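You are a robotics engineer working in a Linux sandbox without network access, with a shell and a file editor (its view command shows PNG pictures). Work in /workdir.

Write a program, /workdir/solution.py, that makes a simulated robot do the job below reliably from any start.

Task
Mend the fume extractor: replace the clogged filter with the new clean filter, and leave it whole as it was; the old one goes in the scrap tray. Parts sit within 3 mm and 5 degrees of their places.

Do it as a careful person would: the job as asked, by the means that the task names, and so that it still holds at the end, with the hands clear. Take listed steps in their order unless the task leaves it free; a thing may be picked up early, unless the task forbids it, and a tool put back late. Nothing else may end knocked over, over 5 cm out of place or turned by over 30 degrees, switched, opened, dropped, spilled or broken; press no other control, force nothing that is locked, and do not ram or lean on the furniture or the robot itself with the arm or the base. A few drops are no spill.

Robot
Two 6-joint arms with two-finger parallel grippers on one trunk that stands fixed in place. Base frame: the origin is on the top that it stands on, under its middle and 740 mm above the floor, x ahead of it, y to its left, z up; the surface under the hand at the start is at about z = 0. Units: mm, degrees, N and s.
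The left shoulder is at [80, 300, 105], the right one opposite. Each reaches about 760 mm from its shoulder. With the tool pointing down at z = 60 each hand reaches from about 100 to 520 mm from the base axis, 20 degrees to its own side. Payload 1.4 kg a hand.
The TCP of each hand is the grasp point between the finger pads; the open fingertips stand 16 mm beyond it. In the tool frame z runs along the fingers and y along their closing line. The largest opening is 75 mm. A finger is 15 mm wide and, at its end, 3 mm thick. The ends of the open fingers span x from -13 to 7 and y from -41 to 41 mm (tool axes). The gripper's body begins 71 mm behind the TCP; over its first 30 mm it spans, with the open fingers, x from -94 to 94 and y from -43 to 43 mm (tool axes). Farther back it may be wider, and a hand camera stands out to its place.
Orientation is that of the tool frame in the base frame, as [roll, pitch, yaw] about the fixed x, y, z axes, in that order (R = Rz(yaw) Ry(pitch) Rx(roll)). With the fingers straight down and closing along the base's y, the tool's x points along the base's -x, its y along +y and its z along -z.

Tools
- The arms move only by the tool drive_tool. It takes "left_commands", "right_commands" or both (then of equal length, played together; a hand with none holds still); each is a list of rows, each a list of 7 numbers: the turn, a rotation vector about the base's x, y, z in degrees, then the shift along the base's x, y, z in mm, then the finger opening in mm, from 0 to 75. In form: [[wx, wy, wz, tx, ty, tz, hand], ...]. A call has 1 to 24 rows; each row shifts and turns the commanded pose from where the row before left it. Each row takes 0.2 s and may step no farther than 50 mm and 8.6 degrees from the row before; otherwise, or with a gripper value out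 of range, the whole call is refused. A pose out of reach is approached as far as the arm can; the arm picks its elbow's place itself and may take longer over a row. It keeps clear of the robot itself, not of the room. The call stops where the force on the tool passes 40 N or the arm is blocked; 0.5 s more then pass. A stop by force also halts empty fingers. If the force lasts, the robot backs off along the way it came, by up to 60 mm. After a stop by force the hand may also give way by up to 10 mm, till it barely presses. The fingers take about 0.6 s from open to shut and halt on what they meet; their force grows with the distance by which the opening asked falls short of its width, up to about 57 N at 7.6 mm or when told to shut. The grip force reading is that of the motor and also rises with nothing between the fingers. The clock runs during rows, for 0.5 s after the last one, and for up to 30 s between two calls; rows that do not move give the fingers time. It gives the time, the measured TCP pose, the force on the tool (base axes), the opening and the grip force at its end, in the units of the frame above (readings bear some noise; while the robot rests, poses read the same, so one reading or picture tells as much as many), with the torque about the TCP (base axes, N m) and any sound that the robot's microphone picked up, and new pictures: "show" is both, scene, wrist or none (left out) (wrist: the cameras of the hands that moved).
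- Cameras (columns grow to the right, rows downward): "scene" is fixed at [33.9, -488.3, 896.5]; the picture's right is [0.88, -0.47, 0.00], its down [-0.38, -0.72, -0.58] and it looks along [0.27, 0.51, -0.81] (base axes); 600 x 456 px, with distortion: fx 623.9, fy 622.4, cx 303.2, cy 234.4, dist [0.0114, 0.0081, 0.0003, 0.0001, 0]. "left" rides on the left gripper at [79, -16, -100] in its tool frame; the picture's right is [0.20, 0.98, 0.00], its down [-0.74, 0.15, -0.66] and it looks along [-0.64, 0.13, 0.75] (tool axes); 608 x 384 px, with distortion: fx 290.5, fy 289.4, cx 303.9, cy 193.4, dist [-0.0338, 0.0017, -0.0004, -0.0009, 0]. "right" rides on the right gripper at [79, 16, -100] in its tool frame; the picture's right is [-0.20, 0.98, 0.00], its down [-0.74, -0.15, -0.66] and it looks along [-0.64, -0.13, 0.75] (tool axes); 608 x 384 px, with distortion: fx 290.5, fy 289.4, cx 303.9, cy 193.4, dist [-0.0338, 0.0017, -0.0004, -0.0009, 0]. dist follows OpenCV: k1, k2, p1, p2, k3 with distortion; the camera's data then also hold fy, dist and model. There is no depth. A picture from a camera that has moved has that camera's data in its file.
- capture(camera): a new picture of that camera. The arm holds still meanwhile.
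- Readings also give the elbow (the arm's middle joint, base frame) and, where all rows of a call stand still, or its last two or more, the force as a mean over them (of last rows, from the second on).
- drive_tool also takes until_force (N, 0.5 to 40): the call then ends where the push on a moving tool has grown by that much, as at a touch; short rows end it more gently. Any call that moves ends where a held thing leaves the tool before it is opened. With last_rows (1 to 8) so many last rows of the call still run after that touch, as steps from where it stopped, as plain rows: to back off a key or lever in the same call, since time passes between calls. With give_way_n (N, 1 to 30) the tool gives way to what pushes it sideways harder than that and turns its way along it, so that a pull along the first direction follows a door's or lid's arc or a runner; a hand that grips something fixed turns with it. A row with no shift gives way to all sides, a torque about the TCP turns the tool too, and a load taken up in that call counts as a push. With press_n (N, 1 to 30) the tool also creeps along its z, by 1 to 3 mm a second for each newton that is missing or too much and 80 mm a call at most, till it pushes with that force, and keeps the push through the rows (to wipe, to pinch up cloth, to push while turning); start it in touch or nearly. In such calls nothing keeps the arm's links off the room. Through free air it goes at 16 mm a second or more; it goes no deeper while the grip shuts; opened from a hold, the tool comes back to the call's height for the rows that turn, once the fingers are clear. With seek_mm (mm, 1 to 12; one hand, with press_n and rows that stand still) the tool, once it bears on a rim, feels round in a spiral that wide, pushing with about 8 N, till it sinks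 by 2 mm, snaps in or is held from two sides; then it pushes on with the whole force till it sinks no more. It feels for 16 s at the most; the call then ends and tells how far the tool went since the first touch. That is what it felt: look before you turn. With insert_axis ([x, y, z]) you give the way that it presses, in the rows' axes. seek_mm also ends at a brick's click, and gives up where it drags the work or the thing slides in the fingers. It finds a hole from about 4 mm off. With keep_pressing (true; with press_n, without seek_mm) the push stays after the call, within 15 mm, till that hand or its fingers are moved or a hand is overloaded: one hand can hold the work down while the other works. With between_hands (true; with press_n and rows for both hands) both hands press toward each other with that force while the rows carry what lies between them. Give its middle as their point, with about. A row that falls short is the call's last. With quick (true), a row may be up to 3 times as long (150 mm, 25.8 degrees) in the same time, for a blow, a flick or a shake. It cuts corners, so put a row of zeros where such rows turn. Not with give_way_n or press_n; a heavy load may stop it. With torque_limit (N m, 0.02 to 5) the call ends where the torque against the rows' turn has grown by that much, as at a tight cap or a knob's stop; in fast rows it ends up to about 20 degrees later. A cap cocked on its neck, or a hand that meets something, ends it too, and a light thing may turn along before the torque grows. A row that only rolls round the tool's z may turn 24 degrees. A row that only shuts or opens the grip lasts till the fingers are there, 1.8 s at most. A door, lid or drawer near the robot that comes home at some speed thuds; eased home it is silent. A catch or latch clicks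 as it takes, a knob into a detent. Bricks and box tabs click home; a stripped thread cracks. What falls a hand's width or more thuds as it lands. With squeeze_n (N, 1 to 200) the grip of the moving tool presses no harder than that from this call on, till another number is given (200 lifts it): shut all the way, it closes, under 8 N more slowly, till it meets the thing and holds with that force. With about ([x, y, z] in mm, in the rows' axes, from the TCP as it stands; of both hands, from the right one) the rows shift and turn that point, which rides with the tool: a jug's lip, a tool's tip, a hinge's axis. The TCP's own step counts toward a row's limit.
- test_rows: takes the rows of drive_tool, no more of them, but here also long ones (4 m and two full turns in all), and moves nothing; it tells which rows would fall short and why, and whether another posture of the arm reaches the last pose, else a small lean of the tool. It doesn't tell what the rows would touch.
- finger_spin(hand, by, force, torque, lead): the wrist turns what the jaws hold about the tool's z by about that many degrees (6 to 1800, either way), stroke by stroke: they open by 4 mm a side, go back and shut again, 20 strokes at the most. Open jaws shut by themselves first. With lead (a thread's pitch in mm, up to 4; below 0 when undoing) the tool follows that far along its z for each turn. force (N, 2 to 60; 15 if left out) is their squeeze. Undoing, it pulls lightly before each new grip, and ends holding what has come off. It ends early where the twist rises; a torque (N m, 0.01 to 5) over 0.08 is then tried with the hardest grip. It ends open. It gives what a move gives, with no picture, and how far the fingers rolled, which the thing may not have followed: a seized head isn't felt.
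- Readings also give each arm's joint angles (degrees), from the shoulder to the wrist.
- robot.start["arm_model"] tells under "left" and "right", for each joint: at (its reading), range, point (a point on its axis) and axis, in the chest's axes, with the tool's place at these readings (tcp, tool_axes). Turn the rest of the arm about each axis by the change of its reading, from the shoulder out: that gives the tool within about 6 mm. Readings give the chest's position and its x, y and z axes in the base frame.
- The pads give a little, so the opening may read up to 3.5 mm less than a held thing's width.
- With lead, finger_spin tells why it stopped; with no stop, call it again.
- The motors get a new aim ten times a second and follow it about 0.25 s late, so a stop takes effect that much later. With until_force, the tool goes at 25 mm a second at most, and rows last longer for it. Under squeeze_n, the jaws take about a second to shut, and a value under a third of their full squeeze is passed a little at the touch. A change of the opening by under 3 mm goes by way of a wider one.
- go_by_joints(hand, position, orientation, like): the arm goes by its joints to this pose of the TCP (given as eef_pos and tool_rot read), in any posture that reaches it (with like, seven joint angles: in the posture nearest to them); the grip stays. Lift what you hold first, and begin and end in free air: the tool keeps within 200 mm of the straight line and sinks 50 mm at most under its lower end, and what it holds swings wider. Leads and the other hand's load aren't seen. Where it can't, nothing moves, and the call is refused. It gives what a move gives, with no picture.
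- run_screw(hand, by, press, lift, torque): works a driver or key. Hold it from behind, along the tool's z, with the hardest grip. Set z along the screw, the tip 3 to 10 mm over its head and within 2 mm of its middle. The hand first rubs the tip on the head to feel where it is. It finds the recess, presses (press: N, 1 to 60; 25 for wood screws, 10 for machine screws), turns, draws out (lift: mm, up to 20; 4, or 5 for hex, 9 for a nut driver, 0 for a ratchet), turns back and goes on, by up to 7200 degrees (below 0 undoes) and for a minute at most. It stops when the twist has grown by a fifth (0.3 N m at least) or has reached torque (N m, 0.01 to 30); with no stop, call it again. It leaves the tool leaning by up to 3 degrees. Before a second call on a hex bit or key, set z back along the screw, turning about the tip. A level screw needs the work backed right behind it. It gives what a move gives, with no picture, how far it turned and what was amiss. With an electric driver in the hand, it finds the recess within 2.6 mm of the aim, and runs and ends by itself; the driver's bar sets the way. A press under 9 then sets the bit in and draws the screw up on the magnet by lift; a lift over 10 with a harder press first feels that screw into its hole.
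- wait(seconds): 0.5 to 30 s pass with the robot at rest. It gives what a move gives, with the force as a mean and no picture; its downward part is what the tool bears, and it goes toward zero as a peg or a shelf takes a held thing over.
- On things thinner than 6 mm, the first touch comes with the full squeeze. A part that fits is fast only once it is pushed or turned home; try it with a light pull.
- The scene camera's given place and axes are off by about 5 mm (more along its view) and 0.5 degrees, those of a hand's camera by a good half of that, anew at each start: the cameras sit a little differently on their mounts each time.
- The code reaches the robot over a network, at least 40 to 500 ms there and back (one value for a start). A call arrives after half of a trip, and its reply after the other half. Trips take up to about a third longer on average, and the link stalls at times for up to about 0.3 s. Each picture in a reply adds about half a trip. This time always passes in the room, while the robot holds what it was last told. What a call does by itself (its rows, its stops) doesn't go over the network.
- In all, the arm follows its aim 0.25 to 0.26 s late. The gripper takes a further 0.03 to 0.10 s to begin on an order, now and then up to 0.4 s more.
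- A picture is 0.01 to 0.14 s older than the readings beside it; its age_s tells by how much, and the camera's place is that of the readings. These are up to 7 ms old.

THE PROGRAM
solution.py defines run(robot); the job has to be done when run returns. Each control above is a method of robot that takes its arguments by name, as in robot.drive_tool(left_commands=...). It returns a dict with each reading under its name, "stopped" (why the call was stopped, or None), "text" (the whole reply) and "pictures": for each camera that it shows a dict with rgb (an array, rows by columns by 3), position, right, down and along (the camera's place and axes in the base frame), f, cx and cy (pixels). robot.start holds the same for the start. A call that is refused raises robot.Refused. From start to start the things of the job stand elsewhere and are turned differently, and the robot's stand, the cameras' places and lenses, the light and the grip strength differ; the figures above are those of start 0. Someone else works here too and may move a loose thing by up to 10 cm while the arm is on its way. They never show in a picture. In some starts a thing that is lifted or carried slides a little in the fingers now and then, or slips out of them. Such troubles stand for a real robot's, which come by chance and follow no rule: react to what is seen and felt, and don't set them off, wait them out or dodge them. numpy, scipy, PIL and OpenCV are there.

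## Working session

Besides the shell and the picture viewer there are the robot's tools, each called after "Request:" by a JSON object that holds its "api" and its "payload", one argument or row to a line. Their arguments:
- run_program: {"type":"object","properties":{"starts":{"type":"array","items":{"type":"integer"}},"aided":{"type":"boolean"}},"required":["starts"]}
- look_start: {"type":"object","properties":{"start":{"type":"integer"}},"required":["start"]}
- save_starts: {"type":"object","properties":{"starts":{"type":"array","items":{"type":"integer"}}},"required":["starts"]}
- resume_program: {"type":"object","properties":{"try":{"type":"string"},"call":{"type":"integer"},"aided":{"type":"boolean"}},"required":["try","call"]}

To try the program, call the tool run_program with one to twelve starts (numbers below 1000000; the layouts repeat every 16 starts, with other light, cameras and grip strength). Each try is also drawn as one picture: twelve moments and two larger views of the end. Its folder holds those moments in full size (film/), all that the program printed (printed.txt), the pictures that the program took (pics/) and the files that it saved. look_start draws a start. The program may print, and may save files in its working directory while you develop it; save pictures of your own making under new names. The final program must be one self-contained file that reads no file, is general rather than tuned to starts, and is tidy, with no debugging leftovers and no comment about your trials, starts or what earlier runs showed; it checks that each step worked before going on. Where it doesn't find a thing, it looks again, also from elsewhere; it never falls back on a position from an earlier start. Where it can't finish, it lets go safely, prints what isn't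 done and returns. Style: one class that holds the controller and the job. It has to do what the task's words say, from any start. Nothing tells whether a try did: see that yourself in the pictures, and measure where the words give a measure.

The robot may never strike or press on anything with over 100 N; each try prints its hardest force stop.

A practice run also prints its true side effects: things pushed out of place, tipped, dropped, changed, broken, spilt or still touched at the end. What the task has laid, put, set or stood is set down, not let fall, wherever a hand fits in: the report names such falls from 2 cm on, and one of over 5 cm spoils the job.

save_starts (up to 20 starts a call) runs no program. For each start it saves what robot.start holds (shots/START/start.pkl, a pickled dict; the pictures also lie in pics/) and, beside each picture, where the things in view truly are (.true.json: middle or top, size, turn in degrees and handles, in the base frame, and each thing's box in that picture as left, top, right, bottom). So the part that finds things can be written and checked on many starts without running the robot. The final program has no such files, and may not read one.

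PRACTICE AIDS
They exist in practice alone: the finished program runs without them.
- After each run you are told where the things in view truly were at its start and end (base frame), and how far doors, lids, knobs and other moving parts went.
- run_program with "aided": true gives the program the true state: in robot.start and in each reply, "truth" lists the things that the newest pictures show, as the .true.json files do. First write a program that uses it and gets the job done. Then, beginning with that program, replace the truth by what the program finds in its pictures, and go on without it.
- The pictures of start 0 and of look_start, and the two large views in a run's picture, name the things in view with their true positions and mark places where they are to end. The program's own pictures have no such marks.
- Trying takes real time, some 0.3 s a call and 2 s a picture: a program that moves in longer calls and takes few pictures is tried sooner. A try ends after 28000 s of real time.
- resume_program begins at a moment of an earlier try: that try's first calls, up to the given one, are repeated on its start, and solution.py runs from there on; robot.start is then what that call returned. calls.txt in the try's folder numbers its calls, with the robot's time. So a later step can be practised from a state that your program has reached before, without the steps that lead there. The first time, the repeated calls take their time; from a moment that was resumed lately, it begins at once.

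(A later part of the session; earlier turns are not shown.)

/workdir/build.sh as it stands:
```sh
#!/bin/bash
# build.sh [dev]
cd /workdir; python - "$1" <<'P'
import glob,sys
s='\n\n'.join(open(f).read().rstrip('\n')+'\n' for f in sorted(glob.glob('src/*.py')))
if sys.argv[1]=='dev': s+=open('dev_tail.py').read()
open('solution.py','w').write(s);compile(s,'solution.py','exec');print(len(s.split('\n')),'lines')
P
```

```bash
cd /workdir && sed -n 331,640p src/40_job.py; cat dev_tail.py; cat res.py
```

```text
        vacant = norm(table, axis=-1) > TRUNK + 10
        for thing in (HOUSING, TRAY, GRILLE, CLOGGED, CLEAN):
            if thing.name in self.place and thing is not part:
                vacant &= (np.abs(apply(inv(self.level(thing)), table)[..., :2]) > thing.half).any(-1)
        frames = flat(table[22:92:3, 22:-22:3].reshape(-1, 1, 3), np.arange(0, 180, 30.0)).reshape(-1, 4, 4)
        footprint = np.vstack([dots(part.half, 0, 8), dots(part.half * 0.6, 0, 4), dots(part.half * 0.2, 0, 1)])
        cells = (apply(frames, footprint) - table[0, 0])[..., 1::-1] / 5
        margin = np.zeros(len(frames))
        for bare in (self.bare[WOOD] | self.unseen, self.bare[BLUE]):
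            space = ndimage.distance_transform_edt(vacant & ndimage.binary_closing(bare, np.ones((4, 4))))
            margin = np.maximum(margin, 5 * sample(space.astype(np.float32), cells).min(1))
        for bad in self.bad_spots:
            margin[norm(frames[:, :2, 3] - bad[:2], axis=1) < 35] = 0
        to_base = np.min([norm(frames[:, :2, 3] - arm.chain.point[0, :2], axis=1) for arm in self.arms], 0)
        margin[to_base < 170] = 0
        merit = 0.3 * (margin.clip(0, 32) - 32) - 8 * sample(self.unseen.astype(np.float32), cells).mean(1)
        merit += 0.08 * (to_base - 250).clip(None, 0)  # a part that gets pushed up to an arm is out of its reach
        best = np.flatnonzero(margin > 7)
        best = best[np.argsort(-merit[best])]
        best = best[np.unique(np.geomspace(1, len(best), 1500).astype(int) - 1)] if len(best) > 700 else best
        return np.vstack([frames[best], frames[best] @ flat((0, 0, 0), 180)]), np.tile(merit[best], 2)

    def route(self, part, target, holds):
        """The best hold, where it takes the part next, and whether that is the target.

        With no target, or one that the hold cannot reach, the part goes to a bare spot of the
        table from which it can be taken on.
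        """
        def ease(ways, frames):
            return np.array([self.ease(hold, frames) for hold in ways])

        def both(a, b):
            return np.minimum(a, b) + 0.05 * np.maximum(a, b)

        def best(values, frames, final):
            hold, frame = np.unravel_index(values.argmax(), values.shape)
            return SimpleNamespace(value=values.max(), hold=holds[hold], goal=frames[frame], final=final)

        source = self.place[part.name]
        take = AMPLE if holds[0].arm.load else ease(holds, source[None])
        goals, merit = self.goals(part, target or HOUSING)
        plans = [best(both(take, ease(holds, goals)) + merit, goals, True)] if target else []
        if not plans or plans[0].value < AMPLE - DETOUR:
            self.scene_view()
            spots, space = self.free_spots(part)
            if len(spots):
                later = self.holds(part)
                onward = both(ease(later, spots), (ease(later, goals) + merit).max(1, keepdims=True)).max(0)
                way = sum(norm(spots[:, :2, 3] - end[:2, 3], axis=1) for end in (source, goals[0]))
                values = both(both(take, ease(holds, spots)), onward) + space - 0.004 * way - DETOUR
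                plans.append(best(values, spots, not target))
        plan = max(plans, key=lambda option: option.value, default=None)
        if not plan or plan.value < UNFIT / 2:
            self.rest()
            if not holds[0].arm.load:
                self.lost.add(self.whole(part).name)
            raise RuntimeError(f"there is no way to take the {part.name} on")
        return plan

    # ---- handling

    def arrive(self, arm, thing, end):
        """Travel to a thing and take a first close look at it."""
        expected = self.place[thing.name]
        self.travel(arm, end)
        view, whole = self.hand_view(arm), self.whole(thing)
        near = [self.follow(view, whole, spread) for spread in (FIRST_SIGHT, SHIFTED)]
        self.confirm(whole, best_of([*near, self.spot(view, whole, FIRST_SIGHT)]))
        if whole is HOUSING:
            self.calibrate(arm, HOUSING, 0)
        elif thing is not TRAY:
            self.calibrate(arm, thing, 2)
        change = change_between(thing, expected, self.place[thing.name])
        if whole is HOUSING and self.housing_in_scene is not None:
            self.tie_scene()
        if norm(change[:3]) > 35 or norm(change[3:]) > 14:
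            raise RuntimeError(f"the {thing.name} has moved")

    def tie_scene(self):
        """Make the fixed camera agree with the hand's on where the extractor stands."""
        shift = change_between(HOUSING, self.housing_in_scene, self.place[HOUSING.name])[:3] * (1, 1, 0)
        self.housing_in_scene = None
        if norm(shift) < 35:
            self.scene_shift += shift
            for thing in (TRAY, CLEAN):
                if thing.name in self.place and self.whole(thing) is thing:
                    self.place[thing.name] = pose(shift) @ self.place[thing.name]

    def approach(self, part, target):
        """Bring a hand over the part; returns the hold that serves best after the close look."""
        holds = self.holds(part)
        hold = self.route(part, target, holds).hold
        for _ in range(3):
            first = hold
            self.attempts[hold.key] += 1
            self.rest(but=hold.arm)
            hold.arm.opening = OPENING
            self.arrive(hold.arm, part, raised(self.place[part.name], 60) @ hold.grip @ pose((22, 0, 0)))
            at_hand = [other for other in holds if other.arm is first.arm and other.turn == first.turn]
            for other in at_hand:
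                other.cost -= 2
            hold = self.route(part, target, holds).hold
            if any(hold is other for other in at_hand):
                return hold
        raise RuntimeError(f"no hold on the {part.name} serves")

    def close_in(self, arm, part, aim):
        """Bring the tool down to a frame given in the part's own, looking again after each step."""
        for gap in (28, 10, 0, 0, 0, 0):
            self.drive(arm, leaned(arm, (self.place[part.name] @ raised(aim, gap))[None]), stride=12)
            self.sight(arm, part)
            now = inv(self.place[part.name]) @ self.tool(arm)
            miss = apply(now, FINGERTIP) - apply(aim, FINGERTIP)
            if (np.abs(miss) < (3.5, 2, 1.8)).all() and norm(rotvec(now @ inv(aim))) < 2.5:
                break
        if norm(miss) > 7:
            raise RuntimeError(f"the fingers do not get to the {part.name}'s tab")

    def pick(self, part, hold):
        arm = hold.arm
        self.close_in(arm, part, hold.grip)
        self.set_fingers(arm, 0)
        if abs(self.reply[arm.hand + "_opening"] - part.tab + 1) > 3:
            self.set_fingers(arm, OPENING)
            raise RuntimeError(f"the fingers did not shut on the {part.name}'s tab")
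        frame = self.place[part.name]
        self.attempts.clear()
        arm.load, arm.held = part, inv(self.tool(arm)) @ frame
        self.seated = [other for other in self.seated if other is not part]
        self.rise(arm, 20 + max(HOUSING.top - frame[2, 3], 0) * self.sunk(part, frame))
        self.hand_view(arm)

    def press_down(self, arm, aim, force=6):
        """Lower the held part toward a tool frame till it bears on something."""
        self.drive(arm, [raised(aim, -4 * force)], stride=4, until_force=force)

    def let_go(self, arm):
        part, arm.load = arm.load, None
        self.place[part.name] = self.tool(arm) @ arm.held
        self.set_fingers(arm, OPENING)
        self.rise(arm, 45)

    def set_down(self, arm, goal):
        """Lay the held part on the level surface at this frame."""
        def gap():
            return (self.tool(arm) @ arm.held)[2, 3] - goal[2, 3]

        self.drive(arm, leaned(arm, np.array([raised(goal, h) @ inv(arm.held) for h in (45, 14)])), stride=14)
        for _ in range(3):
            self.press_down(arm, goal @ inv(arm.held))
            if gap() > 5:
                self.hand_view(arm)  # it may have slid down in the fingers
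            if gap() < 5:
                break
        if gap() > 14:
            self.bad_spots.append(goal[:3, 3])
            self.rise(arm, 25)
            raise RuntimeError(f"something lies under the {arm.load.name}")
        self.let_go(arm)

    def lay_aside(self, arm, goal):
        part = arm.load
        self.travel(arm, raised(goal, 50) @ inv(arm.held))
        self.hand_view(arm)
        self.set_down(arm, goal)
        self.sight(arm, part)

    def scrap(self, arm, goal):
        part, slot = arm.load, inv(self.level(TRAY)) @ goal
        beside = pose((45, 28 * arm.side, 0))  # from here all four walls show past the part
        self.arrive(arm, TRAY, raised(goal, 60) @ inv(arm.held) @ beside)
        self.set_down(arm, self.level(TRAY) @ slot)
        view = self.hand_view(arm)
        self.confirm(part, self.follow(view, part))
        if not self.follow(without(view, part, self.place[part.name]), TRAY, FIRST_SIGHT):
            self.lost.add(TRAY.name)
            self.find(TRAY)
        if not (self.lies_flat(part) and self.over(part, TRAY)):
            raise RuntimeError(f"the {part.name} does not lie in the tray")

    def seat(self, arm, goal):
        """Line the held part up over the housing by the camera, and lower it into its seat."""
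        part, slot = arm.load, inv(self.level(HOUSING)) @ goal
        rim = HOUSING.top - part.seat

        def aim(height):
            return self.place[HOUSING.name] @ raised(slot, height) @ inv(arm.held)

        def misfit(rim_may_be_hidden=False):
            """Where the corners of the held part's foot lie, counted from their places in the seat."""
            found = self.follow(self.hand_view(arm), HOUSING)
            if found or not rim_may_be_hidden:
                self.confirm(HOUSING, found)
            foot = corners(50)
            return apply(inv(self.place[HOUSING.name] @ slot) @ self.tool(arm) @ arm.held, foot) - foot

        self.latched = False
        beside = aim(rim + 22) @ pose((0, -48 * arm.side, 0))  # from here the part does not hide the housing
        self.arrive(arm, HOUSING, beside)
        self.drive(arm, leaned(arm, aim(rim + 19)[None]), stride=16)
        for _ in range(5):
            for gap in (10, 6, 4, 3, 3, 3):
                self.drive(arm, [aim(rim + gap)], stride=6)
                miss = misfit(gap > 3)
                if gap < 6 and np.abs(miss[:, :2]).max() < 1.5:
                    break
            for force in (6,) if part is GRILLE else (6, 12, 18):
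                self.press_down(arm, aim(0), force)
                height = misfit()[:, 2].max()
                if height < 2.5 and force > 6 or height > rim - 1:
                    break
            if self.latched or height < max(4.5, rim - 25):
                self.let_go(arm)
                if part is GRILLE and not self.latched:
                    self.snap_in(arm)
                return self.check_seat(arm, part, slot)
            self.rise(arm, rim + 16 - height)
        raise RuntimeError(f"the {part.name} does not go in")

    def snap_in(self, arm):
        """Push on the grille's tab with the shut fingers till the catch takes; in a grip it would go in askew."""
        self.set_fingers(arm, 0)
        axes = (inv(self.place[GRILLE.name]) @ self.tool(arm))[:3, :3]
        self.close_in(arm, GRILLE, pose(UP * (GRILLE.top + 6) - axes @ FINGERTIP, axes))
        for force in (14, 21, 28):
            if self.send(arm, [[0] * 7] * 10, press_n=force, insert_axis=[0, 0, -1]) or self.latched:
                break
        self.rise(arm, 45 + force)
        self.set_fingers(arm, OPENING)
        if not self.latched:
            raise RuntimeError("the grille does not snap in")

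    def check_seat(self, arm, part, slot):
        view = self.hand_view(arm)
        self.confirm(part, self.follow(view, part))
        frame = self.place[part.name]
        self.confirm(HOUSING, self.follow(view if self.sunk(part, frame) else without(view, part, frame), HOUSING))
        miss = inv(self.place[HOUSING.name] @ slot) @ frame
        if norm(miss[:3, 3]) > 2.5 or norm(rotvec(miss)) > 2.5:
            raise RuntimeError(f"the {part.name} does not sit right")
        self.seated.append(part)

    def carry(self, part, target):
        """Take the part one leg of its way; tells whether it has arrived."""
        self.find(*filter(None, (HOUSING, part, target)))
        arm = next((arm for arm in self.arms if arm.load), None)
        if not arm:
            in_the_way = any(self.over(part, thing, part.half) for thing in (HOUSING, TRAY, CLEAN))
            if not target and self.lies_flat(part) and not in_the_way:
                return True
            hold = self.approach(part, target)
            self.pick(part, hold)
            arm = hold.arm
        self.rest(but=arm)
        plan = self.route(part, target, [self.present_hold(arm)])
        deliver = self.lay_aside if not (target and plan.final) else self.scrap if target is TRAY else self.seat
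        deliver(arm, plan.goal)
        return plan.final

    def bring(self, part, target):
        """Bring a part into the housing, into the tray or, with no target, onto the table."""
        for _ in range(14):
            try:
                if self.carry(part, target):
                    return True
            except (RuntimeError, self.robot.Refused) as trouble:
                print(f"Trying again: {trouble}.")
                for arm in self.arms:
                    if not arm.load:
                        arm.opening = OPENING
        return False

    def withdraw(self):
        """Set down whatever is still held, and take the hands clear."""
        for arm in self.arms:
            try:
                if arm.load:
                    self.lay_aside(arm, self.route(arm.load, None, [self.present_hold(arm)]).goal)
            except (RuntimeError, self.robot.Refused):
                if arm.load:
                    self.press_down(arm, raised(self.tool(arm), -(self.tool(arm) @ arm.held)[2, 3]))
                    self.let_go(arm)
        self.rest()

    def work(self):
        steps = [("take the grille off", GRILLE, None), ("put the clogged filter in the scrap tray", CLOGGED, TRAY),
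                 ("fit the clean filter", CLEAN, HOUSING), ("put the grille back", GRILLE, HOUSING)]
        try:
            self.scene_view()
            self.rest()
            self.find(HOUSING, TRAY, CLEAN)
        except (RuntimeError, self.robot.Refused) as trouble:
            print(f"Before starting: {trouble}.")
        else:
            while steps and self.bring(*steps[0][1:]):
                steps.pop(0)
        try:
            self.withdraw()
        except (RuntimeError, self.robot.Refused) as trouble:
            steps.append((f"take the hands clear ({trouble})",))
        print("Not done: " + "; ".join(step[0] for step in steps) if steps else "The filter is changed.")


def run(robot):
    FilterChange(robot).work()


# ======== DEV LOGGING (not part of the final program)
import pickle, time, traceback
np.set_printoptions(suppress=True, precision=1, linewidth=200)
_out = open('dev.txt', 'w'); _print = print
def print(*a):
    _print(*a, file=_out, flush=True)
    if str(a[0])[:1].isupper(): _print(*a)
tilt_of = lambda f: np.degrees(np.arccos(np.clip(f[2, 2], -1, 1)))
_TRUE = {'extractor': 'fume extractor', 'grille': 'intake grille'}
class _Proxy:
    def __init__(s, robot):
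        s.r = robot; s.start = robot.start; s.Refused = robot.Refused; s.log = [('start', {}, s.pack(robot.start))]
    def pack(s, r):
        r = dict(r)
        if r.get('pictures'):
            r['pictures'] = {k: {**p, 'rgb': cv2.imencode('.png', np.asarray(p['rgb']))[1]} for k, p in r['pictures'].items()}
        return r
    def __getattr__(s, n):
        def f(**k):
            r = getattr(s.r, n)(**k); s.log.append((n, k, s.pack(r)))
            if n != 'capture':
                x = [l for l in r['text'].split('\n') if 'reach' in l or 'sound' in l or 'heard' in l or 'microphone' in l]
                if r['stopped'] or x:
                    h = 'left' if 'left_commands' in k else 'right'
                    print('   #%d' % (len(s.log) - 1), str(r['stopped']).replace('the force on the tool changed by as much as was asked', 'touch')[:70].split(';')[0], x or '', r[h + '_wrist_force'])
            return r
        return f
def _truth(c, name):
    for t in c.robot.log[-1][2].get('truth') or []:
        if t['name'] == _TRUE.get(name, name):
            return flat([*t['centre'][:2], t['centre'][2] - t['size'][2] / 2], t['yaw'])
def _six(f):
    return ' '.join('%5.1f' % v for v in np.r_[f[:3, 3], rotvec(f)])
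def _wrap(name, before=None, after=None):
    old = getattr(FilterChange, name)
    def f(c, *a, **k):
        if before: before(c, *a, **k)
        r = old(c, *a, **k)
        if after: after(c, r, *a, **k)
        return r
    setattr(FilterChange, name, f)
_n = lambda c: '#%d t%.0f' % (len(c.robot.log) - 1, c.reply['time_s'])
_last = {}
def _a_sight(c, r, thing, f):
    arm = _last['arm']; P = c.place[thing.name]; s = '  %s %s s%.2f sc%d' % (_n(c), thing.name[:7], f.support if f else 0, f.score if f else 0)
    s += ' at %s tilt %.1f yaw %.1f' % (P[:3, 3], tilt_of(P), yaw_of(P))
    T = _truth(c, thing.name)
    if arm.load:
        R = inv(P) @ c.tool(arm) @ arm.held; R = turned_like(R, np.eye(4), 90); s += ' | part ' + _six(R)
    elif hasattr(thing, 'tab'): s += ' | tip %s' % (apply(inv(P) @ c.tool(arm), FINGERTIP) - UP * thing.deck)
    print(s)
def _a_cal(c, r, arm, thing, height):
    P = c.place[thing.name]; T = _truth(c, thing.name)
    print('  cal', arm.hand, arm.offset, 'z %.1f tilt %.1f' % (P[2, 3], tilt_of(P)), '' if T is None else P[:3, 3] - T[:3, 3])
def _a_route(c, r, part, target, holds):
    g = r.hold.grip
    print(_n(c), 'route', part.name, r.hold.arm.hand, 'pitch %.0f' % np.degrees(np.arcsin(g[2, 0])), 'value %.1f' % r.value, 'goal', r.goal[:3, 3], '%.0f' % yaw_of(r.goal), r.final)
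def _a_view(c, r, arm):
    _last['arm'] = arm
    if arm.load:
        if _last.get('part') is arm.load:
            d = inv(_last['held']) @ arm.held
            if norm(d[:3, 3]) > 1.2 or norm(rotvec(d)) > 1.2: print('   held changed', _six(d))
        _last['held'] = arm.held
    _last['part'] = arm.load
def _a_find(c, r, *things):
    if _last.get('miss'): print(_n(c), 'found', *['%s %s %d/%d' % (k, c.place[k][:3, 3], yaw_of(c.place[k]), tilt_of(c.place[k])) for k in _last['miss']])
def _b_find(c, *things): _last['miss'] = [t.name for t in things if t.name in c.lost]
_wrap('confirm', None, _a_sight); _wrap('calibrate', None, _a_cal); _wrap('route', None, _a_route)
_wrap('hand_view', None, _a_view); _wrap('find', _b_find, _a_find)
_wrap('let_go', lambda c, arm: print(_n(c), 'let go', _six(c.tool(arm) @ arm.held)))
_wrap('set_fingers', None, lambda c, r, arm, o: o or print(_n(c), 'shut', c.reply[arm.hand + '_opening'], c.reply[arm.hand + '_grasp_force']))
_wrap('tie_scene', None, lambda c, r: print('  scene shift', c.scene_shift))
_run = run
def run(robot):
    p = _Proxy(robot)
    try:
        _run(p)
    except Exception:
        print(traceback.format_exc())
    finally:
        pickle.dump(p.log, open('log.pkl', 'wb'))
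"""compact summary of a run number from the dev logs"""
import glob,sys,re
for d in sorted(glob.glob('/workdir/runs/%03d_*'%int(sys.argv[1])),key=lambda d:int(d.split('start')[1])):
    L=open(d+'/dev.txt').read().split('\n')
    print('==',d.split('/')[-1])
    for l in L:
        if l[:1].isupper() or 'thud' in l or 'Error' in l or (len(sys.argv)>2 and ' route ' in l): print('  ',l[:150])
```

```bash
cd /workdir && ./build.sh dev && awk 'length>120' src/*.py; python -m pyflakes solution.py 2>&1 | head
```

```text
1302 lines
python3.13: No module named pyflakes
```

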